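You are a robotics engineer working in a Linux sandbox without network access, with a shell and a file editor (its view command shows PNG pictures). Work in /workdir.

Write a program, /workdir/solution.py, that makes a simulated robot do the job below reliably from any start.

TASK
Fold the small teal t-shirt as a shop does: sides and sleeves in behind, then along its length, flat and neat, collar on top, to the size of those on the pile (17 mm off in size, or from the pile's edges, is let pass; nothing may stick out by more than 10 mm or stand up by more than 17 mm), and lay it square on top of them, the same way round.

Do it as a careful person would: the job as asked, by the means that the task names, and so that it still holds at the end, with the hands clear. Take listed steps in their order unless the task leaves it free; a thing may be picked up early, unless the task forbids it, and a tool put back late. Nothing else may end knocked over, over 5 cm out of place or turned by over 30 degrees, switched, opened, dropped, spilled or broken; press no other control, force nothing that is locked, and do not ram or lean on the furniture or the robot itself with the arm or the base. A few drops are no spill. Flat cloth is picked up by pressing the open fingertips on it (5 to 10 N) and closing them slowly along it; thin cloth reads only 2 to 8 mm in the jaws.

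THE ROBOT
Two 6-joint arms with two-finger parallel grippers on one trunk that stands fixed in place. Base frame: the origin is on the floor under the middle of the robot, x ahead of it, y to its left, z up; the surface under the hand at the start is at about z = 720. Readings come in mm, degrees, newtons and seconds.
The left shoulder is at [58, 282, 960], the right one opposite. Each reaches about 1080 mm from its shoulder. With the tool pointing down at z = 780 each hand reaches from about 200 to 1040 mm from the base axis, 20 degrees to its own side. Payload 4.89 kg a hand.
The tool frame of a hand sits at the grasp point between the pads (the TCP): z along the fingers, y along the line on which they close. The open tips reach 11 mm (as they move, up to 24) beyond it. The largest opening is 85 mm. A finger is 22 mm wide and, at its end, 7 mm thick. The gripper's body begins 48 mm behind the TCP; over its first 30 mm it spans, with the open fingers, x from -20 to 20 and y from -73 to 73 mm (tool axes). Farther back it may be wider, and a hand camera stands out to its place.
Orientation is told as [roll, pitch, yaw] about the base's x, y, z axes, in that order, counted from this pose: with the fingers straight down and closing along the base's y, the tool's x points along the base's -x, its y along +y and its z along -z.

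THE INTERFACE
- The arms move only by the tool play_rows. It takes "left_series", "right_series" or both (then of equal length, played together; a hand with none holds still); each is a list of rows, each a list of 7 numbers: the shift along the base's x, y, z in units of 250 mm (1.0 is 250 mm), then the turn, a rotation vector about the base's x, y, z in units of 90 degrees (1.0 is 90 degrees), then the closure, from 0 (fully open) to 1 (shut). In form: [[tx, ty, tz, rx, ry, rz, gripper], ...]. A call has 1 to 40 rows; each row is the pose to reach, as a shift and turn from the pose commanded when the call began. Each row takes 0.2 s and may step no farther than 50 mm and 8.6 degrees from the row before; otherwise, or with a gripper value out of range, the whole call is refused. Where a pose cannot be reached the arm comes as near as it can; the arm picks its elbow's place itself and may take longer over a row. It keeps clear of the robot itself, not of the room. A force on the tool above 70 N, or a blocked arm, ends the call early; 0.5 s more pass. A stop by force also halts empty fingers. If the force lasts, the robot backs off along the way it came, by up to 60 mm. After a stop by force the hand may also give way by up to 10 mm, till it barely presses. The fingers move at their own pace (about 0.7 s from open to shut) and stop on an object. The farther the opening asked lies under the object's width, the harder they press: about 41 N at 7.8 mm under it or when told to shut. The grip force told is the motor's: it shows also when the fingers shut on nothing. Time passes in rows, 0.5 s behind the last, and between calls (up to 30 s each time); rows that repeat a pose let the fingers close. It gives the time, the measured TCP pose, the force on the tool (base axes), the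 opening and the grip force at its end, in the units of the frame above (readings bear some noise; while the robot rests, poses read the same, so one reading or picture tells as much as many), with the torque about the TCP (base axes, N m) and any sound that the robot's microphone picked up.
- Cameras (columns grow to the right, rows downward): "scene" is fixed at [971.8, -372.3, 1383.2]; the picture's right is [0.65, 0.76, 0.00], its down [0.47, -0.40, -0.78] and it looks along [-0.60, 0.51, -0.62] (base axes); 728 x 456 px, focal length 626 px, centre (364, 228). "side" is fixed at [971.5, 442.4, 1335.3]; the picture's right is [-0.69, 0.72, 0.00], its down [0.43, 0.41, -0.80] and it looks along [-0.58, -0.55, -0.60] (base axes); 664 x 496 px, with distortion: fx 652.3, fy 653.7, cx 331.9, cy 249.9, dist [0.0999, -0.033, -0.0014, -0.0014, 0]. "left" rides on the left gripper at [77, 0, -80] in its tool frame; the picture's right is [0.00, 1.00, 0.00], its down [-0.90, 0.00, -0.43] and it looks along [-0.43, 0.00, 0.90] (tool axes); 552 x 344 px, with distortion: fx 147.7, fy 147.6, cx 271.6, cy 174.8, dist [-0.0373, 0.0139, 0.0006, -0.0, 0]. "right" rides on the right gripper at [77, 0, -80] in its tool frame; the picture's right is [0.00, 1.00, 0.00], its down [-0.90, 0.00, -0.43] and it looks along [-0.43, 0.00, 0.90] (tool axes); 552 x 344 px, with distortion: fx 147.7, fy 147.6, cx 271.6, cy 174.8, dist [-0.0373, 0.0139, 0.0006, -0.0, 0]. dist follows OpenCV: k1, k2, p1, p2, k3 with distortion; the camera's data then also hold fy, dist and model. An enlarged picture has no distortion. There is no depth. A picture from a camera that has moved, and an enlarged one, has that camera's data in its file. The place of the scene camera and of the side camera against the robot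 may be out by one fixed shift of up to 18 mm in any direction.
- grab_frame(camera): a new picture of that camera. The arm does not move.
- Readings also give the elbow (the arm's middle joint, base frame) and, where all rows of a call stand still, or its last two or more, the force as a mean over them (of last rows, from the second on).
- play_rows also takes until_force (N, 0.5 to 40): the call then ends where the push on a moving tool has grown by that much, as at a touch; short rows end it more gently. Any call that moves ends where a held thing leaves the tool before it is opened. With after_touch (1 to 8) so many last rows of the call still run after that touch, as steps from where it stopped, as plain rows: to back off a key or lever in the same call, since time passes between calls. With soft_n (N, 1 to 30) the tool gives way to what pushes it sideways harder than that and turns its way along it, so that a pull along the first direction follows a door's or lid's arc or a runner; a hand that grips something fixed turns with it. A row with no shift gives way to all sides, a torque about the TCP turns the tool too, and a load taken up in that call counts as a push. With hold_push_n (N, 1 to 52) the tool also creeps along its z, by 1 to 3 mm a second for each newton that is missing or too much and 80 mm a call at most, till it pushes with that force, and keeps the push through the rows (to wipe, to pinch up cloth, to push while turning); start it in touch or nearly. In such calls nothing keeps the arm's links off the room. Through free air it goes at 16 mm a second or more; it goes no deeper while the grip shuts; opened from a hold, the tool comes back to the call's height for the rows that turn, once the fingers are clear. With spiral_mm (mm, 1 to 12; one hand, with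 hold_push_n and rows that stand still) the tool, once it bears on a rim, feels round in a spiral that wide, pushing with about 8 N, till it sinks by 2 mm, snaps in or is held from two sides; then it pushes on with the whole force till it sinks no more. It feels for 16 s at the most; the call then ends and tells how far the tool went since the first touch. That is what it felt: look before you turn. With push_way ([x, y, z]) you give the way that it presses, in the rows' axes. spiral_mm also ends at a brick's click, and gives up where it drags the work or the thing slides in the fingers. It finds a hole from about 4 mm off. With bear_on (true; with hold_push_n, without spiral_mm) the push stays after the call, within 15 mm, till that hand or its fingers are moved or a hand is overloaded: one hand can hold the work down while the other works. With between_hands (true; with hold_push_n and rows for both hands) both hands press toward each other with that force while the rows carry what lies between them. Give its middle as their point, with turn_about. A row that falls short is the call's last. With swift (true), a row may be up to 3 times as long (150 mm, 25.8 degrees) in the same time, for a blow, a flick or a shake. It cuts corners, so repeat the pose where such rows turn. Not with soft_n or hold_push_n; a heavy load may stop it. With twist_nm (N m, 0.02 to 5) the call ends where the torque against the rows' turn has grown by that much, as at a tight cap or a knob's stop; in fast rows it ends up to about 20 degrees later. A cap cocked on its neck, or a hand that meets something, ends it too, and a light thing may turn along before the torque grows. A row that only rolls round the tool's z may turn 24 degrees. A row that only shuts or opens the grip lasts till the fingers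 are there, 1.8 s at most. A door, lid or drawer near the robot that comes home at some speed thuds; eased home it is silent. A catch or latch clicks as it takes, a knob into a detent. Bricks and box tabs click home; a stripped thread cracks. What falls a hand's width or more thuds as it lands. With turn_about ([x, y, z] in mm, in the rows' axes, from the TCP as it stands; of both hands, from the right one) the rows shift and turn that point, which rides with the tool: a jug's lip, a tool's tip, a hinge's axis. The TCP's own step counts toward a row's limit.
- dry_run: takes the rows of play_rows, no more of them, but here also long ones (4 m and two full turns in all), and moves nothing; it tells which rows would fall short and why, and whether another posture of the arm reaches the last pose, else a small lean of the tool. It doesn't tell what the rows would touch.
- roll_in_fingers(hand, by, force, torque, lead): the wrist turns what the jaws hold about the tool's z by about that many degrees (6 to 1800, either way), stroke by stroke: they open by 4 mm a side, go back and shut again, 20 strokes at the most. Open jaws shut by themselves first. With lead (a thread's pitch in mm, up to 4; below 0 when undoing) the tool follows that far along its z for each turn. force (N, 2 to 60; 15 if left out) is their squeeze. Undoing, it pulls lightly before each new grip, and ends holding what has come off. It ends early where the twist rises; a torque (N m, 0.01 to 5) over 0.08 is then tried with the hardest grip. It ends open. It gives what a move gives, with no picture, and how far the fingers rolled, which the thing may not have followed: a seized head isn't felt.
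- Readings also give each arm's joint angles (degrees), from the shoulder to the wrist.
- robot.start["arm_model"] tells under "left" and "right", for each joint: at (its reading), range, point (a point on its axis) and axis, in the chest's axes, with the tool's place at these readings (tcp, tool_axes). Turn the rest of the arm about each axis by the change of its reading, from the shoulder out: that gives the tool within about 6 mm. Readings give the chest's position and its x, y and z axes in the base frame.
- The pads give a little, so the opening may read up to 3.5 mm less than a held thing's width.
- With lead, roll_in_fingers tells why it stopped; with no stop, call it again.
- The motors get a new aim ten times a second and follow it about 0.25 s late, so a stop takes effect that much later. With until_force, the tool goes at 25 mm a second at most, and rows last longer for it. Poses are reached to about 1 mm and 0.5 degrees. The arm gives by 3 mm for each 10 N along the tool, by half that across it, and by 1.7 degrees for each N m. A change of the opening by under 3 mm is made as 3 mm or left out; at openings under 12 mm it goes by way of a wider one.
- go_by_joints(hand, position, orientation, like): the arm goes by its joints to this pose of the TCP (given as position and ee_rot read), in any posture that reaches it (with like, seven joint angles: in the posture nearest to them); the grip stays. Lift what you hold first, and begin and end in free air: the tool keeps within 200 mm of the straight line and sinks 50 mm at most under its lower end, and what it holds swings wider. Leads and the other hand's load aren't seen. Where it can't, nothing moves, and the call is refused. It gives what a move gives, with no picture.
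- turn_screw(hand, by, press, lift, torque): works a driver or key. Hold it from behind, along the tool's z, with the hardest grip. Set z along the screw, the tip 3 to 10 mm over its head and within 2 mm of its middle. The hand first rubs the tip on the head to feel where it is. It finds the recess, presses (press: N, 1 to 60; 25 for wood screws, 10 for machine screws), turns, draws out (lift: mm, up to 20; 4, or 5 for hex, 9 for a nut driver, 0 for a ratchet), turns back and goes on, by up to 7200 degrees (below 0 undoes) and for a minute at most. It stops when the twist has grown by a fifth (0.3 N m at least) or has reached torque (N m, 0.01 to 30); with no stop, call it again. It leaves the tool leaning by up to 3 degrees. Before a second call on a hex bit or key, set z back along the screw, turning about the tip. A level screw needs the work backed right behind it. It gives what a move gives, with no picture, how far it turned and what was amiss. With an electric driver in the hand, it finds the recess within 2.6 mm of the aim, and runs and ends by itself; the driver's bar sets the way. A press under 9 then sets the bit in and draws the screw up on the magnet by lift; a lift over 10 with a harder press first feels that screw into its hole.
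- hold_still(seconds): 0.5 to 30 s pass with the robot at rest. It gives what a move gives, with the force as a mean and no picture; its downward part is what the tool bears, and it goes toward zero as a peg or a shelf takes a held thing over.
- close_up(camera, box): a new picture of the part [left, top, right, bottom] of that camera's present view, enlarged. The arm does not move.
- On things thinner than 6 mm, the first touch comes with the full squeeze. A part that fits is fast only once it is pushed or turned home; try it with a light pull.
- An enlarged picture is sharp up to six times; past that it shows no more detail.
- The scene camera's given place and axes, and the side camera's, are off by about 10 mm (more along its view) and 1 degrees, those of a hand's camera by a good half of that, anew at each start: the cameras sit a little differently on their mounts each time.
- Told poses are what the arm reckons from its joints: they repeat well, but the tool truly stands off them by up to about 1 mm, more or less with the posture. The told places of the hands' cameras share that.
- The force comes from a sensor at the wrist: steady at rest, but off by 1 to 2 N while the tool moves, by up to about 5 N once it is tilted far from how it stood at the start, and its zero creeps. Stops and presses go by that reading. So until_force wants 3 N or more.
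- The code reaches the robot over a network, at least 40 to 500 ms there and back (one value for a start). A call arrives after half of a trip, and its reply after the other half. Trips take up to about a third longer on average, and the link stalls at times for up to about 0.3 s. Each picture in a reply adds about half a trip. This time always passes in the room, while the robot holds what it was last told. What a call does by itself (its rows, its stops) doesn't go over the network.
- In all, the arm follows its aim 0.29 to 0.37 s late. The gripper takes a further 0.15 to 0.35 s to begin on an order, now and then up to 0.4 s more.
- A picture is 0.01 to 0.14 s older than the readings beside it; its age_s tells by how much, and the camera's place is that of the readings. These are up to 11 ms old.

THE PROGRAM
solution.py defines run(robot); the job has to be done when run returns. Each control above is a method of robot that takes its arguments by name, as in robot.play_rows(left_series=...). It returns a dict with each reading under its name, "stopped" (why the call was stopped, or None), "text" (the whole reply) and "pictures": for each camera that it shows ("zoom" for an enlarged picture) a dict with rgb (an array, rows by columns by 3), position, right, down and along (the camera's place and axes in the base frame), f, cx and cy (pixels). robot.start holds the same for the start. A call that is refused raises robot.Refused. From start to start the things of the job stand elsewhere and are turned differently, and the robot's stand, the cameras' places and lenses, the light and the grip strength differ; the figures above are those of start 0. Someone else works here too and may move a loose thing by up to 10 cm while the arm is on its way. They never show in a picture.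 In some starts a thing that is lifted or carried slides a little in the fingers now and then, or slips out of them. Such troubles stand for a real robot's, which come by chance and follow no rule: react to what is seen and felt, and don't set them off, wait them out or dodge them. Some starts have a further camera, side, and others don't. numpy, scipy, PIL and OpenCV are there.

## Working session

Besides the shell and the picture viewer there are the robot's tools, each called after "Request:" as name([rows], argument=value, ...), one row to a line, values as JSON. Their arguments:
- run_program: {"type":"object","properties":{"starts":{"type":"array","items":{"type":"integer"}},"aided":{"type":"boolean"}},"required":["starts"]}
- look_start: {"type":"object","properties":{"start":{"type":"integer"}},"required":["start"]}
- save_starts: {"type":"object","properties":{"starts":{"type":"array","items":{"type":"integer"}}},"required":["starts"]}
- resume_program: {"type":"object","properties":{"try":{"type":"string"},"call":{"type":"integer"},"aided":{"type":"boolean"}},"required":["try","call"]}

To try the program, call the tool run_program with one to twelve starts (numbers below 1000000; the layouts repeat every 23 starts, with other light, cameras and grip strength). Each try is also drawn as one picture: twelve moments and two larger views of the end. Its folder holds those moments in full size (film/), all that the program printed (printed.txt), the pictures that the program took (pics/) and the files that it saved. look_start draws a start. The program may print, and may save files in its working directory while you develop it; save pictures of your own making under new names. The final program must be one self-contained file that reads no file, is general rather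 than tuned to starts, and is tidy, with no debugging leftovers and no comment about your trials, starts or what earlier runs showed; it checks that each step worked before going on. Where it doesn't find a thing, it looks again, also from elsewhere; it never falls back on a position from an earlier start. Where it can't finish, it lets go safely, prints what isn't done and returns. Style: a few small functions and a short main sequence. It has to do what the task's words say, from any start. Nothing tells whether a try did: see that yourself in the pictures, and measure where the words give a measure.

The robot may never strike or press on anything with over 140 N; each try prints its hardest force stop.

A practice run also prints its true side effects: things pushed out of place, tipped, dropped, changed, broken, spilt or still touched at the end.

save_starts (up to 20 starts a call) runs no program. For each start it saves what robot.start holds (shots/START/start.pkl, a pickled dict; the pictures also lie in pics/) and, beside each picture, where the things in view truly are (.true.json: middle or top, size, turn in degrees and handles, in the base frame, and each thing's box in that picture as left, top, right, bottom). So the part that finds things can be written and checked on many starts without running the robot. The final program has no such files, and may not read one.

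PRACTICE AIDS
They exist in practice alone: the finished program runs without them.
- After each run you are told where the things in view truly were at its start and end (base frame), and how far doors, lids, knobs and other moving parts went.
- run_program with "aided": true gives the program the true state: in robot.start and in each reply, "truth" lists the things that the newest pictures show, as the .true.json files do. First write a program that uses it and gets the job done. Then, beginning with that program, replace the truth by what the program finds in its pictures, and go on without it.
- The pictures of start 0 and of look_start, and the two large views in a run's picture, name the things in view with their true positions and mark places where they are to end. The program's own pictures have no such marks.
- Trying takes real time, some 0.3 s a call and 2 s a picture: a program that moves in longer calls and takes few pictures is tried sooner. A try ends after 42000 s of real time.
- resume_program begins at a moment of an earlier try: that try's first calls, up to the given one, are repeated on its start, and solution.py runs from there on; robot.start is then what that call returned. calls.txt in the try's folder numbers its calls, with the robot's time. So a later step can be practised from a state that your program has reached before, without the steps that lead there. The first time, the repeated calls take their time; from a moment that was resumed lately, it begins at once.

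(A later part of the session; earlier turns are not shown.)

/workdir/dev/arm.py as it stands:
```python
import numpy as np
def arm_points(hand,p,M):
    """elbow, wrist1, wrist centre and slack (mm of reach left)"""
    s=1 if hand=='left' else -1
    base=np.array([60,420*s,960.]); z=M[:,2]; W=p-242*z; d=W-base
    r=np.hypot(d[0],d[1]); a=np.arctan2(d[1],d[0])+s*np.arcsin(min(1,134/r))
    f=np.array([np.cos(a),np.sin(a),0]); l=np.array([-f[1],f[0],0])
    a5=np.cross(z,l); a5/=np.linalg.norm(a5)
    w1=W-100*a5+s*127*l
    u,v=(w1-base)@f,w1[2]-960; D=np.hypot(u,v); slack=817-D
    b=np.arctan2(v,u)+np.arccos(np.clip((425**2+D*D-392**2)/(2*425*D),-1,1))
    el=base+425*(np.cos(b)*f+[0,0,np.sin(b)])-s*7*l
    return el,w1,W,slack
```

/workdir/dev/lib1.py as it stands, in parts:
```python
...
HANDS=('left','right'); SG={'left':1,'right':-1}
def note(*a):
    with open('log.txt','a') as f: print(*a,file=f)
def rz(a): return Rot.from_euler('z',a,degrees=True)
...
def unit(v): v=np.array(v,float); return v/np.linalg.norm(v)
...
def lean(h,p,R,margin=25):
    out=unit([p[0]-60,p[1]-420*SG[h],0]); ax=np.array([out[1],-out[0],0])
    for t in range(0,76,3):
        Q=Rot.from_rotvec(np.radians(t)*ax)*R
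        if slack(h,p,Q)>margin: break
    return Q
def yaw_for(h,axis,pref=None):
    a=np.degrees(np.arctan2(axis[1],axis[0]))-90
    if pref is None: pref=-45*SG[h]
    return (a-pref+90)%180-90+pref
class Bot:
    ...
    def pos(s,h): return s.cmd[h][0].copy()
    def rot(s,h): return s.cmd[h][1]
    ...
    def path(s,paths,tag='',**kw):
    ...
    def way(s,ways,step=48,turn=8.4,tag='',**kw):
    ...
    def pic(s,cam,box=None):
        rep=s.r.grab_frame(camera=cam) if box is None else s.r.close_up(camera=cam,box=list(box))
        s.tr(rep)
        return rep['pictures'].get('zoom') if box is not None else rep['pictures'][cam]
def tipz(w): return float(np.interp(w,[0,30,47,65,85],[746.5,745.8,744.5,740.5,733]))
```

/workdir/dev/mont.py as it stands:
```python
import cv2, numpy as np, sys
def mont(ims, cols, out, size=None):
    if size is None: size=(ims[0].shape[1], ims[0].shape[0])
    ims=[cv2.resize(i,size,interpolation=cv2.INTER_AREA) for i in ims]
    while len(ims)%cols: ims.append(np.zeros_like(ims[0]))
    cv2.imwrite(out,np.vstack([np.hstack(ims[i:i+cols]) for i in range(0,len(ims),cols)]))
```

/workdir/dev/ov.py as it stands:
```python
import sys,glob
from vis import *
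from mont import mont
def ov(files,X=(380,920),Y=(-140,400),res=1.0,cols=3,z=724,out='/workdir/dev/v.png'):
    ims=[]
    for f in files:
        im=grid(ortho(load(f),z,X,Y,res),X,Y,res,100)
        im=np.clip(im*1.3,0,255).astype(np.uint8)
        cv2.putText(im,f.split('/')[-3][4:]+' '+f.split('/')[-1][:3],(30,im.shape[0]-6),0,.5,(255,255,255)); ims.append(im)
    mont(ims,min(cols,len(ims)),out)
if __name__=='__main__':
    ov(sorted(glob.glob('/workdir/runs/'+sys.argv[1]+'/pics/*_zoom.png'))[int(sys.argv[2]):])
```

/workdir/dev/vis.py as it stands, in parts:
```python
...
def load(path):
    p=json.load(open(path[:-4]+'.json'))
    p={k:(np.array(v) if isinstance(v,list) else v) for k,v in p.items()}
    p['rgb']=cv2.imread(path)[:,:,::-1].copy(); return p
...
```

View /workdir/dev/v.png

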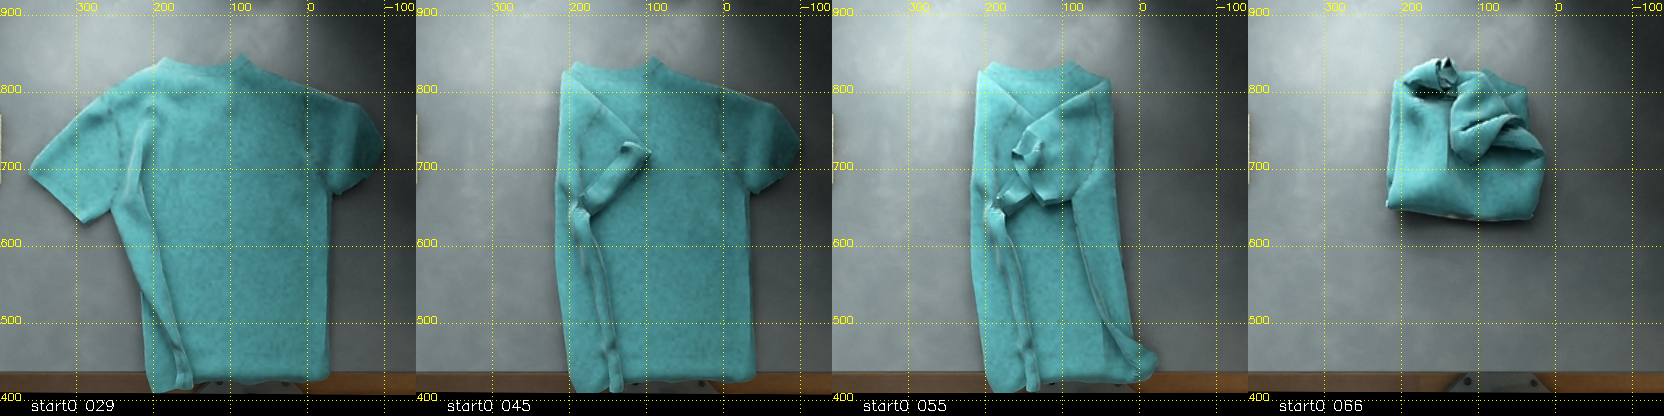

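View /workdir/dev/v2.png

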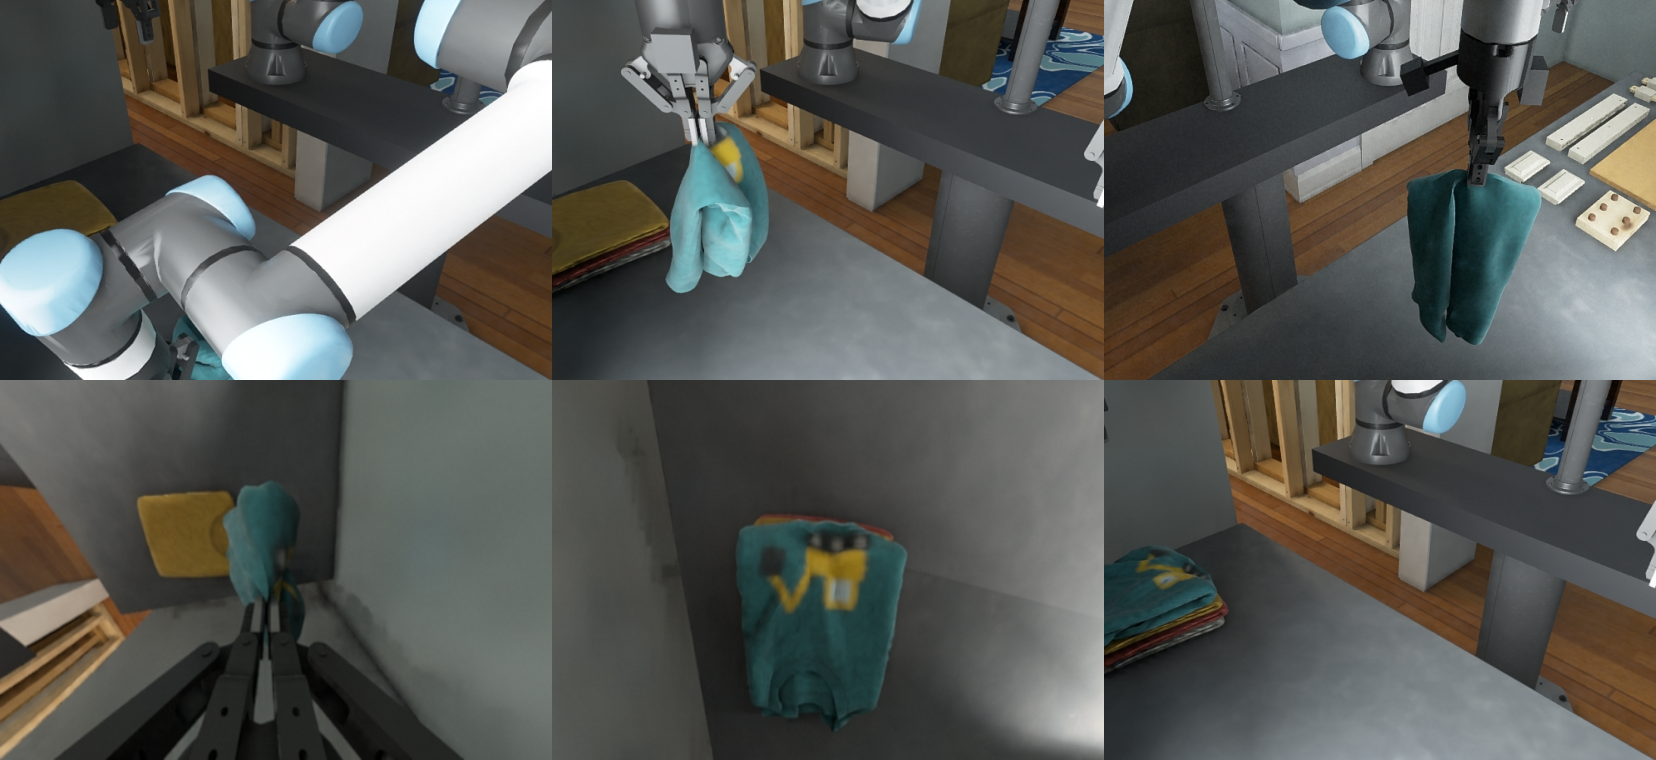

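```bash
cd /workdir
cat > dev/e2.py <<'EOF'
PARK={'left':[520,400,1050],'right':[520,-300,1050]}
def perp(v): return np.array([-v[1],v[0]])
def L(h,p,R): return (p,lean(h,p,R))
def up(b,h,z):
    p=b.pos(h); p[2]=max(z,p[2]); return L(h,p,b.rot(h))
def look(b,x=680,y=110):
    b.way({'left':[up(b,'left',850),([x,y,1130],rz(0),0),()],'right':[up(b,'right',850),(PARK['right'],rz(0),0),()]},tag='look')
    b.pic('left',[130,24,422,208]); b.pic('side')
def down(b,G,w,tag,z0=0,T=None):
    W={}
    for h in HANDS:
        if h in G:
            p,y=G[h]; R=(T[h] if T else Rot.identity())*rz(y); R=lean(h,[*p,760],R,10)
            P=lambda dz:np.array([*p,720+z0+dz])+R.apply([0,0,tipz(w)-720])
            W[h]=[(P(75),lean(h,P(75),R,5),1-w/85),(P(18),R),(P(0),),()]
        else: W[h]=[(PARK[h],rz(0),0),(),(),()]
    b.way(W,step=[48,48,11,48],tag=tag+' down')
def pair(c,z,hd,d,ref=0):
    f=np.array([np.cos(np.radians(hd)),np.sin(np.radians(hd))])
    return {h:L(h,[*(np.array(c)+SG[h]*d/2*perp(f)),z],rz(hd-90*SG[h])) for h in HANDS}
def seq(b,poses,**kw): return b.way({h:[p[h] for p in poses] for h in HANDS},**kw)
def hem_grasp(b,hd,body,tag):
    c=np.array(b.truth['own_corners'])[:2,:2]; f=np.array([np.cos(np.radians(hd)),np.sin(np.radians(hd))])
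    c=c[np.argsort(-c@perp(f))]; u=unit(c[0]-c[1]); f=-perp(u); hd=np.degrees(np.arctan2(f[1],f[0]))
    down(b,{h:(p+body*f*(16 if tag=='a' else 8)-SG[h]*u*18,hd-90*SG[h]) for h,p in zip(HANDS,c)},36,tag)
    return c.mean(0),hd,np.linalg.norm(c[0]-c[1])-36
def stretch(b,c,z,hd,d):
    seq(b,[pair(c,z,hd,d+70)],step=5,tag='stretch',until_force=3)
    d=np.linalg.norm(b.pos('left')-b.pos('right'))-8; note('d',d); return d
SHUT={h:(None,None,1) for h in HANDS}; OPEN={h:(None,None,.6) for h in HANDS}
def frame(b):
    c=np.array(b.truth['own_corners'])[:,:2]; o=c[:2].mean(0); v=unit(np.array(b.truth['neck'][:2])-o)
    return o,perp(v),v,c
def fold(b,J,zend,tag,tilt=20,T=None,z0=0):
    G={h:(p,y) for h,(p,y,q,y2) in J.items()}; down(b,G,32,tag,T=T)
    n=int(max(np.linalg.norm(q-p) for p,y,q,y2 in J.values())/24); P={}; O={}
    for h,(p,y1,q,y2) in J.items():
        d=unit(q-p); rows=[(b.pos(h),b.rot(h),1)]; r=np.linalg.norm(q-p)/2
        for k in range(1,n+1):
            a=np.pi*k/n; s=(1-np.cos(a))/2*.5+k/n*.5
            R=Rot.from_rotvec(np.radians(tilt*k/n)*np.array([-d[1],d[0],0]))*(T[h] if T else Rot.identity())*rz(y1+(y2-y1)*k/n)
            tip=np.array([*(p+(q-p)*s),722+zend[h]*k/n+.72*r*np.sin(a)])
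            R=lean(h,tip+[0,0,24],R,15)
            rows.append((tip+R.apply([0,0,24]),R,1))
        P[h]=rows; e=rows[-1][0]
        O[h]=[(None,None,.68),L(h,e+[*(d*20),20],R),L(h,e+[*(d*20),70],R)]
    b.path(P,tag=tag+' fold'); b.pic('side'); b.way(O,tag=tag+' open')
def run(robot):
    b=Bot(robot); b.pic('side')
    c,hd,d=hem_grasp(b,0,1,'a')
    seq(b,[SHUT,pair(c+[40,0],850,hd,d),pair([650,60],1190,-45,d),pair([650,-20],1190,-90,d-10),pair([650,130],950,-90,d),pair([650,230],800,-90,d),pair([650,300],752,-90,d)][:3]+[pair([650,240],1190,-90,d-10),pair([650,130],950,-90,d),pair([650,10],800,-90,d),pair([650,-60],752,-90,d)],tag='turn')
    seq(b,[OPEN,{h:up(b,h,800) for h in HANDS}],tag='open'); look(b)
    c,hd,d=hem_grasp(b,90,1,'b')
    y0=100
    seq(b,[SHUT,pair(c+[0,30],850,hd,d),pair([600,60],1190,45,d),pair([430,y0],1190,0,d)],tag='lift')
    d=stretch(b,[430,y0],1190,0,d); b.pic('scene'); b.pic('side')
    seq(b,[pair([x,y0],z,0,d) for x,z in [(350,1100),(370,850),(480,780),(800,762),(865,752)]],tag='lay')
    seq(b,[OPEN,{h:L(h,b.pos(h)+[15,0,50],b.rot(h)) for h in HANDS}],tag='open'); look(b)
    for k,(far,near) in enumerate([('left','right'),('right','left')]):
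        if k==0: o,u,v,c=frame(b)
        else: c=frame(b)[3]
        s=np.sign(u[1])*SG[far]; U=u*s
        tip=c[2+np.argmax(c[2:]@U)]; hem=c[np.argmax(c[:2]@U)]
        mir=lambda p,uf:p+U*(2*uf+14-2*((p-o)@U))
        p1=hem+v*25-U*4; p2=tip-14*U-28*v
        a=unit(.87*U-.49*v); a2=unit(.87*U+.49*v); y2=yaw_for(near,a,0)
        J={far:(p1,yaw_for(far,U,0),mir(p1,87),yaw_for(far,U,0)),near:(p2,y2,mir(p2,92),yaw_for(near,a2,y2))}
        fold(b,J,{far:9,near:12+5*k},'side'+far); look(b)
    n=np.array(b.truth['neck'][:2]); J={}; T={}
    for h in HANDS:
        U=u*np.sign(u[1])*SG[h]; p=n+U*68-v*16; y=yaw_for(h,v,-90*SG[h]); q=o+U*68+v*20
        J[h]=(p,y,q,y); T[h]=Rot.from_euler('x',-15*SG[h],degrees=True)
    fold(b,J,{h:16 for h in HANDS},'length',tilt=10,T=T); look(b)
    U=u*np.sign(u[1]); p=o+v*90-U*80
    down(b,{'right':(p,yaw_for('right',U,0))},48,'sled')
    c=np.array([754,-290.]); f=np.array([np.cos(np.radians(-7)),np.sin(np.radians(-7))]); l=perp(f)
    W=lambda s,z:([*(c+l*s),z],rz(-7))
    b.way({'right':[(None,None,1),([*(p-U*30),800],),W(170,870),W(40,865),W(-50,840),W(-85,818)]},step=25,tag='sled'); b.pic('side'); b.pic('right')
    b.way({'right':[(None,None,.55),W(-95,845),W(-90,900),([740,-290,1080],rz(0),0),()]},tag='open')
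    b.pic('right',[156,30,396,200]); b.pic('side')
EOF
cat dev/lib1.py dev/e2.py > solution.py
cat > dev/mock.py <<'EOF'
import sys,numpy as np,pickle,importlib.util
from scipy.spatial.transform import Rotation as Rot
sys.path.insert(0,'/workdir/dev')
from arm import arm_points
class Refused(Exception): pass
def segd(a,b,c,d):
    t=np.linspace(0,1,15)[:,None]; P=a+(b-a)*t; Q=c+(d-c)*t
    return np.linalg.norm(P[:,None]-Q[None],axis=2).min()
def caps(h,p,R):
    M=R.as_matrix()@np.diag([-1,1,-1]); el,w1,W,sl=arm_points(h,p,M); s=1 if h=='left' else -1
    base=np.array([60,420*s,960.]); z=M[:,2]
    d=W-base; a=np.arctan2(d[1],d[0])+s*np.arcsin(min(1,134/np.hypot(d[0],d[1]))); l=np.array([-np.sin(a),np.cos(a),0])
    return [(el,w1,45),(w1,w1-s*160*l,45),(w1-s*127*l,W,45),(W+z*-45,p-z*90,42),(p-z*90,p-z*30,25),(p-z*110,p-z*90+M[:,0]*85,22)],sl
class Mock:
    Refused=Refused
    def __init__(s,start,truth=None):
        s.start=dict(start); s.t=0; s.truth=truth
        s.p={h:np.array(start[h+'_position'],float) for h in('left','right')}; s.R={h:Rot.from_euler('xyz',start[h+'_ee_rot'],degrees=True) for h in s.p}; s.g={h:0 for h in s.p}
        if truth: s.start['truth']=truth(0)
        s.n=0
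    def rep(s):
        r={'t':s.t,'stopped':None,'text':'','pictures':{}}
        for h in s.p: r.update({h+'_position':s.p[h].tolist(),h+'_ee_rot':s.R[h].as_euler('xyz',degrees=True).tolist(),h+'_force':[0,0,0],h+'_grip_width':max(3,85*(1-s.g[h]))})
        if s.truth: r['truth']=s.truth(s.n)
        return r
    def play_rows(s,left_series=None,right_series=None,**kw):
        S={h:v for h,v in(('left',left_series),('right',right_series)) if v}; p0=dict(s.p); R0=dict(s.R); n=len(next(iter(S.values()))); s.n+=1
        assert n<=40 and all(len(v)==n for v in S.values()); clear=1e9; sl=1e9
        for i in range(n if 'until_force' not in kw else min(n,2)):
            for h,v in S.items():
                p=p0[h]+np.array(v[i][:3])*250; R=Rot.from_rotvec(np.array(v[i][3:6])*np.pi/2)*R0[h]
                if np.linalg.norm(p-s.p[h])>50.01 or np.degrees((R*s.R[h].inv()).magnitude())>8.6 or not 0<=v[i][6]<=1: print('REFUSED call',s.n,h,i,np.linalg.norm(p-s.p[h]),np.degrees((R*s.R[h].inv()).magnitude()))
                s.p[h],s.R[h],s.g[h]=p,R,v[i][6]
            A,a=caps('left',s.p['left'],s.R['left']); B,b=caps('right',s.p['right'],s.R['right']); sl=min(sl,a,b)
            clear=min(clear,min(segd(x[0],x[1],y[0],y[1])-x[2]-y[2] for x in A for y in B))
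        s.t+=n*.2+.5
        print(s.n,'rows',n,'t %.1f'%s.t,'clear %.0f slack %.0f'%(clear,sl),*[np.round(s.p[h]) for h in s.p])
        return s.rep()
    def grab_frame(s,camera): r=s.rep(); r['pictures'][camera]=None; return r
    def close_up(s,camera,box): r=s.rep(); r['pictures']['zoom']=None; return r
EOF
cd dev; python3 -c "
from mock import *
exec(open('../solution.py').read())
def T(n):
    if n<3: c,k=[[425,-37,723],[413,266,726],[756,363,727],[750,-84,721]],[835,135,722]
    elif n<8: c,k=[[495,-65,723],[805,-65,726],[756,363,727],[750,-84,721]],[650,335,722]
    else: c,k=[[870,255,723],[870,-55,726],[545,343,727],[545,-143,721]],[455,100,722]
    return [dict(name='teal',own_corners=c,neck=k,lies_open=1,top_z=1)]
st=dict(t=0,stopped=None,text='',left_position=[680,100,1130],right_position=[560,-260,1000],left_ee_rot=[0,0,0],right_ee_rot=[0,0,0],left_force=0,right_force=0,left_grip_width=85,right_grip_width=85)
run(Mock(st,T))"; rm -f log.txt
```

```text
1 rows 16 t 3.7 clear 177 slack 140 [430. 249. 745.] [440. -18. 745.]
2 rows 33 t 10.8 clear 72 slack 31 [784. -60. 752.] [516. -60. 752.]
3 rows 2 t 11.7 clear 73 slack 55 [784. -60. 800.] [516. -60. 800.]
4 rows 25 t 17.2 clear 70 slack 48 [ 680.  110. 1130.] [ 520. -300. 1050.]
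5 rows 27 t 23.1 clear 22 slack 108 [513. -57. 745.] [787. -57. 745.]
6 rows 19 t 27.4 clear 67 slack 29 [ 430.  237. 1190.] [ 430.  -37. 1190.]
7 rows 7 t 29.3 clear 192 slack 191 [ 430.  247. 1190.] [ 430.  -47. 1190.]
8 rows 21 t 34.0 clear 165 slack 38 [865. 243. 752.] [865. -43. 752.]
9 rows 3 t 35.1 clear 165 slack 33 [880. 243. 802.] [880. -43. 802.]
10 rows 13 t 38.2 clear 170 slack 27 [ 680.  110. 1130.] [ 520. -300. 1050.]
11 rows 19 t 42.5 clear -18 slack 13 [845. 251. 746.] [573. 329. 746.]
12 rows 11 t 45.2 clear -6 slack 19 [845. 129. 754.] [573.  61. 757.]
13 rows 4 t 46.5 clear 90 slack 42 [845. 109. 824.] [573.  41. 827.]
14 rows 11 t 49.2 clear 91 slack 38 [ 680.  110. 1130.] [ 520. -300. 1050.]
15 rows 15 t 52.7 clear -17 slack 53 [ 573. -129.  746.] [845. -51. 746.]
16 rows 11 t 55.4 clear 44 slack 16 [573. 139. 762.] [840.  68. 754.]
17 rows 4 t 56.7 clear 63 slack 20 [573. 159. 832.] [840.  88. 824.]
18 rows 14 t 60.0 clear 62 slack 36 [ 680.  110. 1130.] [ 520. -300. 1050.]
19 rows 16 t 63.7 clear 112 slack 144 [471. 175. 745.] [471.  25. 745.]
20 rows 16 t 67.4 clear 111 slack 21 [854. 174. 761.] [853.  25. 761.]
21 rows 4 t 68.7 clear 114 slack 21 [874. 174. 831.] [873.  25. 831.]
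22 rows 14 t 72.0 clear 118 slack 32 [ 680.  110. 1130.] [ 520. -300. 1050.]
23 rows 15 t 75.5 clear 298 slack 77 [ 520.  400. 1050.] [780.  20. 744.]
24 rows 22 t 80.4 clear 358 slack 83 [ 520.  400. 1050.] [ 744. -374.  818.]
25 rows 10 t 82.9 clear 546 slack 134 [ 520.  400. 1050.] [ 740. -290. 1080.]
```

```bash
cd /workdir; python3 - <<'EOF'
s=open('dev/e2.py').read()
s=s.replace("""P=lambda dz:np.array([*p,720+z0+dz])+R.apply([0,0,tipz(w)-720])""","""P=lambda dz:np.array([*p,720+z0+dz+9*abs(R.apply([1,0,0])[2])])+R.apply([0,0,tipz(w)-720])""")
s=s.replace("tip=np.array([*(p+(q-p)*s),722+zend[h]*k/n+.72*r*np.sin(a)])","tip=np.array([*(p+(q-p)*s),722+zend[h]*k/n+.72*r*np.sin(a)+9*abs(R.apply([1,0,0])[2])])")
s=s.replace("""        fold(b,J,{far:9,near:12+5*k},'side'+far); look(b)""","""        ax=a*np.sign(a[1]); T={far:Rot.identity(),near:Rot.from_rotvec(np.radians(-30)*np.array([*ax,0]))}
        fold(b,J,{far:9,near:12+5*k},'side'+far,T=T,tilt=12); look(b)""")
s=s.replace("def down(b,G,w,tag,z0=0,T=None):\n    W={}","def down(b,G,w,tag,z0=0,T=None):\n    W={}")
s=s.replace("W[h]=[(P(75),lean(h,P(75),R,5),1-w/85),(P(18),R),(P(0),),()]","W[h]=[(P(75),lean(h,P(75),R,5),1-w/85),(P(18),R),(P(0),),()]")
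open('dev/e2.py','w').write(s)
EOF
cat dev/lib1.py dev/e2.py > solution.py; cd dev; cat > mk.py <<'EOF'
from mock import *
exec(open('../solution.py').read())
def T(n):
    if n<3: c,k=[[425,-37,723],[413,266,726],[756,363,727],[750,-84,721]],[835,135,722]
    elif n<8: c,k=[[495,-65,723],[805,-65,726],[756,363,727],[750,-84,721]],[650,335,722]
    else: c,k=[[870,255,723],[870,-55,726],[545,343,727],[545,-143,721]],[455,100,722]
    return [dict(name='teal',own_corners=c,neck=k,lies_open=1,top_z=1)]
st=dict(t=0,stopped=None,text='',left_position=[680,100,1130],right_position=[560,-260,1000],left_ee_rot=[0,0,0],right_ee_rot=[0,0,0],left_force=0,right_force=0,left_grip_width=85,right_grip_width=85)
run(Mock(st,T))
EOF
python3 mk.py | sed -n 4,20p; rm -f log.txt
```

```text
4 rows 25 t 17.2 clear 70 slack 48 [ 680.  110. 1130.] [ 520. -300. 1050.]
5 rows 27 t 23.1 clear 22 slack 108 [513. -57. 745.] [787. -57. 745.]
6 rows 19 t 27.4 clear 67 slack 29 [ 430.  237. 1190.] [ 430.  -37. 1190.]
7 rows 7 t 29.3 clear 192 slack 191 [ 430.  247. 1190.] [ 430.  -47. 1190.]
8 rows 21 t 34.0 clear 165 slack 38 [865. 243. 752.] [865. -43. 752.]
9 rows 3 t 35.1 clear 165 slack 33 [880. 243. 802.] [880. -43. 802.]
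10 rows 13 t 38.2 clear 170 slack 27 [ 680.  110. 1130.] [ 520. -300. 1050.]
11 rows 20 t 42.7 clear 29 slack 18 [845. 251. 746.] [562. 335. 747.]
12 rows 11 t 45.4 clear 19 slack 21 [845. 132. 754.] [563.  70. 759.]
13 rows 4 t 46.7 clear 150 slack 57 [845. 112. 824.] [563.  50. 829.]
14 rows 11 t 49.4 clear 148 slack 53 [ 680.  110. 1130.] [ 520. -300. 1050.]
15 rows 15 t 52.9 clear 11 slack 53 [ 562. -135.  747.] [845. -51. 746.]
16 rows 11 t 55.6 clear 49 slack 16 [563. 130. 764.] [841.  65. 755.]
17 rows 4 t 56.9 clear 113 slack 29 [563. 150. 834.] [841.  85. 825.]
18 rows 14 t 60.2 clear 74 slack 34 [ 680.  110. 1130.] [ 520. -300. 1050.]
19 rows 16 t 63.9 clear 112 slack 144 [471. 175. 747.] [471.  25. 747.]
20 rows 16 t 67.6 clear 111 slack 21 [854. 174. 763.] [853.  25. 763.]
```

```bash
cd /workdir/dev; python3 - <<'EOF'
s=open('mock.py').read()
s=s.replace("clear=min(clear,min(segd(x[0],x[1],y[0],y[1])-x[2]-y[2] for x in A for y in B))","c=min((segd(x[0],x[1],y[0],y[1])-x[2]-y[2],ia,ib) for ia,x in enumerate(A) for ib,y in enumerate(B))\n            if c[0]<clear: clear=c[0]; wh=(i,c[1],c[2])\n            last=c[0]")
s=s.replace("'clear %.0f slack %.0f'%(clear,sl),","'clear %.0f (end %.0f) slack %.0f'%(clear,last,sl),wh,")
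open('mock.py','w').write(s)
EOF
python3 mk.py | sed -n '5p;11,12p;15,16p'; rm -f log.txt
```

```text
5 rows 27 t 23.1 clear 22 (end 79) slack 108 (16, 2, 1) [513. -57. 745.] [787. -57. 745.]
11 rows 20 t 42.7 clear 29 (end 70) slack 18 (13, 0, 3) [845. 251. 746.] [562. 335. 747.]
12 rows 11 t 45.4 clear 19 (end 154) slack 21 (3, 0, 3) [845. 132. 754.] [563.  70. 759.]
15 rows 15 t 52.9 clear 11 (end 59) slack 53 (5, 3, 1) [ 562. -135.  747.] [845. -51. 746.]
16 rows 11 t 55.6 clear 49 (end 131) slack 16 (1, 3, 0) [563. 130. 764.] [841.  65. 755.]
```

Request:
resume_program(try="008_start0", call=13, aided=true)

```text
start 0: the program crashed; ended at 91 s after 19 calls; force stops 0; side effects: none; picture: runs/011_start0/film.png
truly, at the start (base frame, mm): small teal t-shirt middle [700.0, 25.0, 746.0], its own corners (two of the hem, then the upper outer ends) [[716.0, 13.0, 721.0], [699.0, 78.0, 721.0], [688.0, 119.0, 725.0], [743.0, -65.0, 721.0]], the middle of its top edge [732.0, 135.0, 721.0], 24% lying open; folded t-shirt middle [754.0, -290.0, 772.0], turned -97.0 degrees; folded t-shirt middle [752.0, -295.0, 751.0], turned -96.0 degrees; folded t-shirt middle [757.0, -303.0, 730.0], turned -99.0 degrees; walnut peg middle [700.0, 424.0, 737.0], turned -90.0 degrees; raised panel middle [505.0, 475.0, 729.0], turned -90.0 degrees; raised panel middle [597.0, 475.0, 729.0], turned -90.0 degrees; walnut peg middle [700.0, 470.0, 737.0], turned -90.0 degrees; walnut peg middle [750.0, 424.0, 737.0], turned -90.0 degrees; peg holder middle [725.0, 470.0, 729.0], turned -90.0 degrees; walnut peg middle [750.0, 470.0, 737.0], turned -90.0 degrees; walnut peg middle [700.0, 516.0, 737.0], turned -90.0 degrees
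truly, at the end (base frame, mm): small teal t-shirt middle [652.0, 120.0, 730.0], its own corners (two of the hem, then the upper outer ends) [[504.0, -64.0, 729.0], [797.0, -45.0, 751.0], [806.0, 212.0, 723.0], [466.0, 205.0, 721.0]], the middle of its top edge [652.0, 235.0, 722.0], 74% lying open; folded t-shirt middle [754.0, -290.0, 772.0], turned -97.0 degrees; folded t-shirt middle [752.0, -295.0, 751.0], turned -96.0 degrees; folded t-shirt middle [757.0, -303.0, 730.0], turned -99.0 degrees
Traceback (most recent call last):
  File "solution.py", line 145, in run
    fold(b,J,{far:9,near:12+5*k},'side'+far,T=T,tilt=12); look(b)
    ~~~~^^^^^^^^^^^^^^^^^^^^^^^^^^^^^^^^^^^^^^^^^^^^^^^^
  File "solution.py", line 123, in fold
    b.path(P,tag=tag+' fold'); b.pic('side'); b.way(O,tag=tag+' open')
    ~~~~~~^^^^^^^^^^^^^^^^^^^
  File "solution.py", line 49, in path
    s.last=s.r.play_rows(**ser,**kw)
           ~~~~~~~~~~~~~^^^^^^^^^^^^
Refused: row 2 steps farther than a row can; nothing moved
```

```bash
cd /workdir; cat runs/011_start0/log.txt | uniq | cut -c1-200; ls runs/011_start0/pics | grep png | tr '\n' ' '; cd dev; python3 -c "
from ov import *
F=sorted(glob.glob('/workdir/runs/011_start0/pics/*_zoom.png'))
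ov(F[1:],X=(380,950),Y=(-420,400),cols=3,res=1.5)"
```

```text
[    0s t=43.6] start  l:[ 680  101 1130] [0 0 0] F[0.3, -0.1, -0.7] w85.2 r:[ 560 -260 1000] [0 0 0] F[0.0, 0.3, -0.1] w85.2
      T [[425, -37, 723], [413, 266, 726], [756, 363, 727], [750, -84, 721]] neck [835.0, 135.0, 722.0] open 0.95 top 744.0
[   54s t=48.2] a down  l:[430 249 746] [  0   0 -88] F[0.3, 0.1, 1.8] w36.0 r:[440 -18 746] [ 0  0 92] F[0.6, -0.1, 1.9] w36.0
      T [[423, -37, 720], [414, 266, 725], [756, 363, 727], [750, -84, 721]] neck [835.0, 135.0, 722.0] open 0.95 top 744.0
[  398s t=60.6] turn  l:[783 -60 752] [  0   0 180] F[-0.4, 0.7, 0.7] w2.4 r:[516 -60 752] [0 0 0] F[0.4, 0.7, 2.7] w4.0
      T [[497, -58, 727], [803, -59, 735], [806, 212, 723], [466, 205, 721]] neck [652.0, 235.0, 722.0] open 0.72 top 773.0
[  439s t=62.4] open  l:[783 -60 800] [  0   0 180] F[-0.3, -0.3, -0.4] w34.4 r:[516 -60 799] [0 0 0] F[0.3, -0.1, -0.8] w34.0
      T [[497, -56, 729], [799, -40, 784], [806, 212, 723], [466, 205, 721]] neck [652.0, 235.0, 722.0] open 0.72 top 796.0
[  487s t=68.3] look  l:[ 680  110 1130] [0 0 0] F[0.1, -0.2, 0.2] w85.2 r:[ 520 -300 1050] [0 0 0] F[-0.2, 0.2, -0.4] w82.8
      T [[504, -64, 729], [797, -45, 751], [806, 212, 723], [466, 205, 721]] neck [652.0, 235.0, 722.0] open 0.74 top 773.0
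[  512s t=74.7] b down  l:[529 -46 835] [0 0 4] F[0.3, 0.4, 0.3] w37.2 r:[754 -65 842] [  -1    0 -158] F[0.6, 0.1, -0.2] w38.9
    ['right hand out of reach, approached as far as the arm can: row 20 (row 20: joint 6 at its end (1 is at the shoulder); short by 22.0 mm and 10.0 degrees)']
      T [[504, -64, 729], [797, -45, 751], [806, 212, 723], [466, 205, 721]] neck [652.0, 235.0, 722.0] open 0.74 top 773.0
[  521s t=76.6] lift  l:[527 -42 840] [0 0 4] F[0.5, 0.5, 0.3] w0.0 r:[756 -65 842] [  -1    0 -158] F[0.3, -0.2, 0.0] w0.0
    ['right hand out of reach, approached as far as the arm can: row 2 (row 2: joint 6 at its end (1 is at the shoulder); short by 18.0 mm and 6.0 degrees)']
      T [[504, -64, 729], [797, -45, 751], [806, 212, 723], [466, 205, 721]] neck [652.0, 235.0, 722.0] open 0.74 top 773.0
[  527s t=77.9] stretch  l:[525 -36 848] [0 0 2] F[0.1, 0.1, -0.4] w0.0 r:[752 -67 846] [  -1    0 -158] F[0.1, 0.1, -0.2] w0.0
    ['right hand out of reach, approached as far as the arm can: row 2 (row 2: joint 6 at its end (1 is at the shoulder); short by 6.0 mm and 2.0 degrees)']
      T [[504, -64, 729], [797, -45, 751], [806, 212, 723], [466, 205, 721]] neck [652.0, 235.0, 722.0] open 0.74 top 773.0
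d 221.90278380219755
      T [[504, -64, 729], [797, -45, 751], [806, 212, 723], [466, 205, 721]] neck [652.0, 235.0, 722.0] open 0.74 top 773.0
[  540s t=79.8] lay  l:[512 -18 865] [ 0  0 -5] F[-0.2, 0.4, 0.5] w0.0 r:[750 -68 847] [  -1    0 -158] F[0.6, 0.0, -0.2] w0.0
    ['right hand out of reach, approached as far as the arm can: row 1 (row 1: joint 6 at its end (1 is at the shoulder); short by 32.0 mm and 8.0 degrees)']
      T [[504, -64, 729], [797, -45, 751], [806, 212, 723], [466, 205, 721]] neck [652.0, 235.0, 722.0] open 0.74 top 773.0
[  550s t=82.0] open  l:[527 -18 916] [ 0  0 -5] F[-0.2, 0.4, -0.5] w34.0 r:[765 -68 897] [  -1    0 -159] F[0.2, -0.1, -0.3] w34.0
      T [[504, -64, 729], [797, -45, 751], [806, 212, 723], [466, 205, 721]] neck [652.0, 235.0, 722.0] open 0.74 top 773.0
[  564s t=87.1] look  l:[ 679  110 1130] [0 0 0] F[0.4, 0.1, -0.6] w85.2 r:[ 520 -300 1050] [0 0 0] F[0.1, -0.1, -0.4] w85.2
      T [[504, -64, 729], [797, -45, 751], [806, 212, 723], [466, 205, 721]] neck [652.0, 235.0, 722.0] open 0.74 top 773.0
[  577s t=90.2] sideleft down stopped in row 8 (left hand): the arm was blocked (arm near the other  l:[604  44 992] [ 0  0 40] F[0.6, 0.6, 0.0] w54.0 r:[499 -81 949] [ -5 -13 -26] F[0.7, 0.6, -0.3] w
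    ['left hand out of reach, approached as far as the arm can: row 7 (row 7: the arm would meet the other arm; short by 12.0 mm and 3.0 degrees)', 'right hand out of reach, approached as far as the a
      T [[504, -64, 729], [797, -45, 751], [806, 212, 723], [466, 205, 721]] neck [652.0, 235.0, 722.0] open 0.74 top 773.0
020_zoom.png 021_side.png 028_zoom.png 029_side.png 034_scene.png 035_side.png 040_zoom.png 041_side.png 
```

View /workdir/dev/v.png

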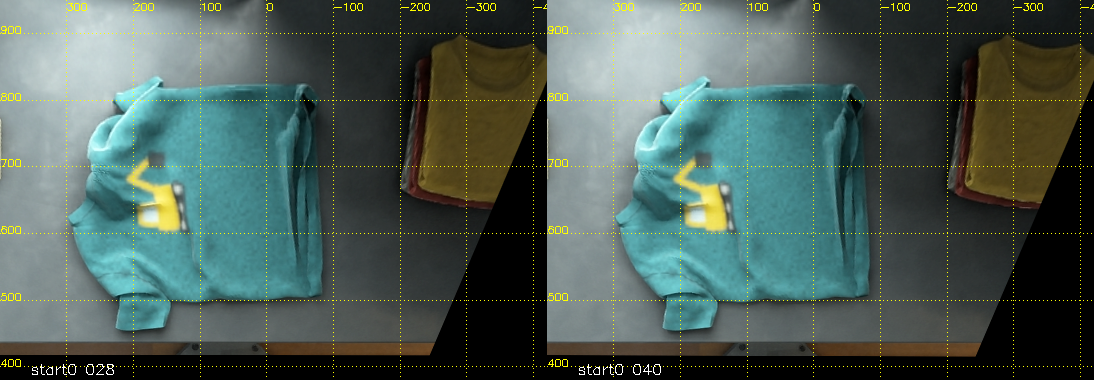

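```bash
cd /workdir; python3 -c "
import pickle
s=pickle.load(open('shots/0/start.pkl','rb'))
for h in ('left','right'):
    m=s['arm_model'][h]
    for k,v in m.items(): print(h,k,v)
print([k for k in s])
for S in range(23):
    s=pickle.load(open(f'shots/{S}/start.pkl','rb')); print(S,s['left_position'],s['left_ee_rot'],s['left_joint angles'],s['right_position'],s['right_ee_rot'],s['right_joint angles'],s['chest position'])
"; grep -n "short" runs/011_start0/log.txt | tail -1 | cut -c1-600
```

```text
left at [1.03, 0.69, 0.0, 100.38, 101.03, 89.99, 1.04]
left range [[-170.0, 170.0], [-95.0, 112.0], [0.0, 0.0], [2.0, 164.0], [-66.0, 273.0], [-170.0, 170.0], [-175.0, 175.0]]
left point [[60.0, 420.0, 0.0], [57.5, 282.0, 0.0], [57.5, 282.0, 0.0], [65.0, 412.9, 425.0], [449.6, 406.0, 349.7], [447.4, 279.0, 349.7], [547.3, 277.2, 249.6]]
left axis [[0.0, 0.0, -1.0], [0.0179, 0.9998, 0.0], [0.0, 0.0, 0.0], [0.0179, 0.9998, 0.0], [-0.0179, -0.9998, 0.0], [0.9998, -0.0179, -0.0007], [0.0007, 0.0001, 1.0]]
left slides [False, False, False, False, False, False, False]
left tcp [547.2, 277.2, 107.6]
left tool_axes [[-1.0, -0.0003, 0.0007], [-0.0003, 1.0, -0.0001], [-0.0007, -0.0001, -1.0]]
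right at [2.73, 12.56, 0.0, 94.15, 106.72, 90.0, 2.74]
right range [[-170.0, 170.0], [-95.0, 112.0], [0.0, 0.0], [2.0, 164.0], [-66.0, 273.0], [-170.0, 170.0], [-175.0, 175.0]]
right point [[60.0, -420.0, 0.0], [53.4, -282.2, 0.0], [53.4, -282.2, 0.0], [152.0, -408.6, 414.8], [527.0, -390.7, 302.1], [521.0, -263.9, 302.1], [620.9, -259.1, 202.1]]
right axis [[0.0, 0.0, 1.0], [-0.0476, 0.9989, 0.0], [0.0, 0.0, 0.0], [-0.0476, 0.9989, 0.0], [0.0476, -0.9989, 0.0], [-0.9989, -0.0476, -0.0002], [0.0002, -0.0001, -1.0]]
right slides [False, False, False, False, False, False, False]
right tcp [620.9, -259.1, 60.1]
right tool_axes [[-1.0, 0.0001, -0.0002], [0.0001, 1.0, -0.0001], [0.0002, -0.0001, -1.0]]
['stopped', 'text', 't', 'left_position', 'left_ee_rot', 'left_force', 'left_moment', 'left_grip_width', 'left_grip_force', 'left_joint angles', 'left_elbow', 'right_position', 'right_ee_rot', 'right_force', 'right_moment', 'right_grip_width', 'right_grip_force', 'right_joint angles', 'right_elbow', 'chest position', 'chest axes', 'pictures', 'arm_model']
0 [547.3, 277.3, 1067.7] [0.0, 0.0, 0.0] [1.0, 0.7, 0.0, 100.4, 101.0, 90.0, 1.0] [620.9, -259.2, 1020.0] [0.0, 0.0, 0.0] [2.7, 12.6, 0.0, 94.1, 106.7, 90.0, 2.7] [0.1, 0.0, 959.9]
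1 [687.9, 217.2, 986.6] [0.0, 0.0, 0.0] [6.2, 24.0, 0.0, 83.7, 107.7, 90.0, 6.2] [563.6, -264.7, 1011.4] [0.0, 0.0, 0.0] [2.4, 5.4, 0.0, 104.0, 109.3, 90.0, 2.4] [-0.0, 0.1, 960.0]
2 [675.3, 404.9, 1039.4] [0.0, 0.0, -0.1] [-11.2, 16.2, 0.0, 86.6, 102.8, 90.0, -11.3] [628.9, -182.0, 1072.3] [0.0, 0.0, 0.0] [10.1, 15.5, 0.0, 82.6, 98.1, 90.0, 10.1] [0.1, -0.1, 960.0]
3 [520.3, 311.9, 1036.8] [0.0, -0.2, 0.0] [-3.3, -3.4, 0.0, 109.0, 105.9, 90.0, -3.3] [605.4, -171.7, 1044.3] [0.0, 0.0, 0.0] [11.5, 13.8, 0.0, 88.9, 102.7, 90.0, 11.5] [0.1, 0.1, 959.9]
4 [627.3, 197.5, 1033.2] [-0.1, 0.0, 0.0] [8.7, 15.5, 0.0, 88.4, 104.0, 89.9, 8.7] [661.9, -349.7, 995.7] [0.0, -0.1, -0.1] [-6.1, 16.5, 0.0, 92.8, 109.4, 90.0, -6.0] [-0.1, -0.0, 960.0]
5 [626.0, 306.5, 1052.2] [0.0, 0.0, 0.0] [-2.1, 10.6, 0.0, 91.7, 102.3, 90.0, -2.1] [545.1, -131.5, 1040.1] [0.0, -0.1, 0.0] [17.0, 9.3, 0.0, 95.1, 104.5, 90.0, 17.0] [0.1, 0.0, 960.0]
6 [520.9, 318.4, 1001.9] [0.0, 0.0, -0.1] [-4.1, -1.8, 0.0, 112.9, 111.1, 90.0, -4.1] [620.2, -104.4, 987.2] [-0.1, 0.0, 0.1] [17.4, 21.7, 0.0, 86.9, 108.7, 90.1, 17.4] [-0.1, -0.0, 960.0]
7 [663.5, 356.5, 1075.1] [0.0, 0.0, 0.0] [-6.7, 14.1, 0.0, 84.0, 98.1, 90.0, -6.7] [612.5, -272.0, 1004.4] [0.0, 0.0, 0.0] [1.4, 11.7, 0.0, 97.6, 109.3, 90.0, 1.4] [-0.0, 0.0, 960.0]
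8 [535.6, 326.4, 985.4] [0.0, 0.0, 0.0] [-4.9, 0.9, 0.0, 112.8, 113.7, 90.0, -4.9] [554.8, -80.1, 1052.5] [0.0, 0.0, 0.0] [21.6, 13.7, 0.0, 87.8, 101.6, 90.0, 21.6] [0.1, 0.1, 960.0]
9 [558.4, 398.9, 1043.3] [0.1, 0.0, 0.0] [-13.1, 0.2, 0.0, 104.5, 104.7, 90.1, -13.1] [550.2, -106.1, 1070.4] [0.0, 0.0, 0.0] [19.3, 10.8, 0.0, 88.8, 99.6, 90.0, 19.3] [0.1, 0.1, 959.9]
10 [558.4, -51.1, 1035.7] [0.0, 0.1, 0.1] [32.1, 26.0, 0.0, 73.4, 99.4, 90.0, 32.2] [371.5, -564.8, 1076.6] [-0.1, 0.1, 0.1] [-47.9, -24.3, 0.0, 118.5, 94.2, 90.1, -47.9] [0.0, 0.1, 960.0]
11 [549.6, 108.2, 1073.6] [0.0, 0.0, 0.0] [19.1, 10.6, 0.0, 88.5, 99.1, 90.0, 19.1] [634.3, -423.8, 1081.7] [0.0, 0.0, 0.0] [-13.9, 9.5, 0.0, 88.6, 98.1, 90.0, -13.9] [-0.1, 0.1, 959.8]
12 [531.4, 177.9, 1076.7] [0.1, 0.0, -0.1] [12.6, 3.5, 0.0, 96.1, 99.6, 90.1, 12.5] [704.2, -371.9, 1050.2] [-0.1, 0.0, 0.0] [-7.7, 20.0, 0.0, 79.8, 99.9, 90.1, -7.7] [0.1, 0.0, 960.0]
13 [694.7, 357.2, 991.4] [0.0, 0.0, 0.0] [-6.5, 20.9, 0.0, 87.5, 108.4, 90.0, -6.5] [543.3, -137.9, 1068.6] [0.0, 0.0, 0.0] [16.4, 7.8, 0.0, 92.6, 100.4, 90.0, 16.4] [0.0, 0.0, 960.0]
14 [520.5, 321.3, 1038.2] [-0.1, 0.0, -0.1] [-4.5, -3.6, 0.0, 109.0, 105.4, 89.9, -4.5] [532.0, -176.9, 1077.9] [0.0, 0.0, 0.0] [12.6, 3.7, 0.0, 95.8, 99.5, 90.0, 12.7] [0.1, 0.0, 960.1]
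15 [511.0, 352.1, 1001.7] [0.0, -0.1, -0.1] [-8.5, -4.1, 0.0, 115.0, 111.0, 90.0, -8.6] [598.8, -82.1, 1027.9] [0.0, -0.1, 0.0] [19.9, 19.3, 0.0, 84.2, 103.5, 90.0, 19.9] [-0.1, -0.1, 960.0]
16 [631.7, 405.9, 1005.5] [0.0, 0.0, 0.0] [-12.1, 11.6, 0.0, 97.5, 109.2, 90.0, -12.2] [533.3, -172.8, 1077.7] [0.0, 0.0, 0.0] [13.1, 4.1, 0.0, 95.3, 99.4, 90.0, 13.1] [-0.1, -0.0, 960.0]
17 [552.7, 90.6, 1033.5] [0.1, -0.1, 0.0] [20.8, 13.3, 0.0, 91.2, 104.6, 90.1, 20.8] [572.6, -329.8, 1034.8] [0.0, 0.0, 0.0] [-4.9, 3.5, 0.0, 102.4, 105.9, 90.0, -5.0] [0.1, 0.0, 960.2]
18 [558.5, -45.4, 1019.2] [0.0, 0.0, 0.0] [31.7, 25.8, 0.0, 76.1, 102.0, 90.0, 31.7] [447.8, -475.4, 1039.3] [0.0, 0.0, 0.1] [-28.1, -15.6, 0.0, 118.5, 103.0, 90.0, -28.2] [0.1, 0.0, 959.9]
19 [683.0, 257.8, 981.8] [0.0, -0.1, -0.1] [2.6, 22.1, 0.0, 87.4, 109.5, 90.0, 2.5] [676.6, -358.5, 976.8] [0.0, 0.0, 0.0] [-6.8, 19.2, 0.0, 92.1, 111.3, 90.0, -6.8] [-0.0, 0.1, 960.0]
20 [511.2, 230.0, 1061.2] [0.0, 0.0, 0.0] [6.9, -1.7, 0.0, 103.8, 102.1, 90.0, 6.9] [673.3, -189.6, 1009.4] [0.0, 0.0, 0.0] [8.8, 22.5, 0.0, 82.5, 105.0, 90.0, 8.8] [-0.0, -0.0, 960.0]
21 [529.3, 183.3, 1029.7] [0.0, 0.1, 0.0] [12.0, 4.5, 0.0, 102.1, 106.5, 90.0, 12.0] [594.3, -244.7, 1028.2] [0.0, 0.0, 0.0] [4.4, 9.4, 0.0, 96.7, 106.1, 90.0, 4.4] [0.0, 0.1, 960.0]
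22 [580.5, 211.9, 1036.6] [0.0, 0.0, 0.1] [7.9, 8.9, 0.0, 96.1, 104.9, 90.0, 8.0] [510.7, -231.8, 1016.1] [0.0, -0.1, 0.0] [6.7, -0.2, 0.0, 109.1, 109.0, 90.0, 6.8] [-0.0, 0.2, 959.8]
36:    ['left hand out of reach, approached as far as the arm can: row 7 (row 7: the arm would meet the other arm; short by 12.0 mm and 3.0 degrees)', 'right hand out of reach, approached as far as the arm can: row 7 (row 7: the arm would meet the other arm; short by 24.0 mm and 3.0 degrees)']
```

```bash
cd /workdir/dev; python3 -c "
from mock import *
A,a=caps('left',np.array([604,44,992.]),Rot.from_euler('xyz',[0,0,40],degrees=True)); B,b=caps('right',np.array([499,-81,949.]),Rot.from_euler('xyz',[-5,-13,-26],degrees=True))
print(sorted((round(segd(x[0],x[1],y[0],y[1])-x[2]-y[2]),ia,ib) for ia,x in enumerate(A) for ib,y in enumerate(B))[:6])
"; grep "sideleft" ../runs/011_start0/log.txt | cut -c1-400; cat ../runs/011_start0/printed.txt | head; python3 -c "
from mont import *
import glob
R='../runs/011_start0/'
mont([cv2.imread(f) for f in sorted(glob.glob(R+'film/*.png'))[6:]],3,'v2.png',(552,346))"
```

```text
[(8, 1, 3), (14, 5, 3), (21, 1, 2), (37, 5, 5), (41, 2, 3), (43, 5, 4)]
[  577s t=90.2] sideleft down stopped in row 8 (left hand): the arm was blocked (arm near the other  l:[604  44 992] [ 0  0 40] F[0.6, 0.6, 0.0] w54.0 r:[499 -81 949] [ -5 -13 -26] F[0.7, 0.6, -0.3] w54.4
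Traceback (most recent call last):
  File "solution.py", line 145, in run
    fold(b,J,{far:9,near:12+5*k},'side'+far,T=T,tilt=12); look(b)
    ~~~~^^^^^^^^^^^^^^^^^^^^^^^^^^^^^^^^^^^^^^^^^^^^^^^^
  File "solution.py", line 123, in fold
    b.path(P,tag=tag+' fold'); b.pic('side'); b.way(O,tag=tag+' open')
```

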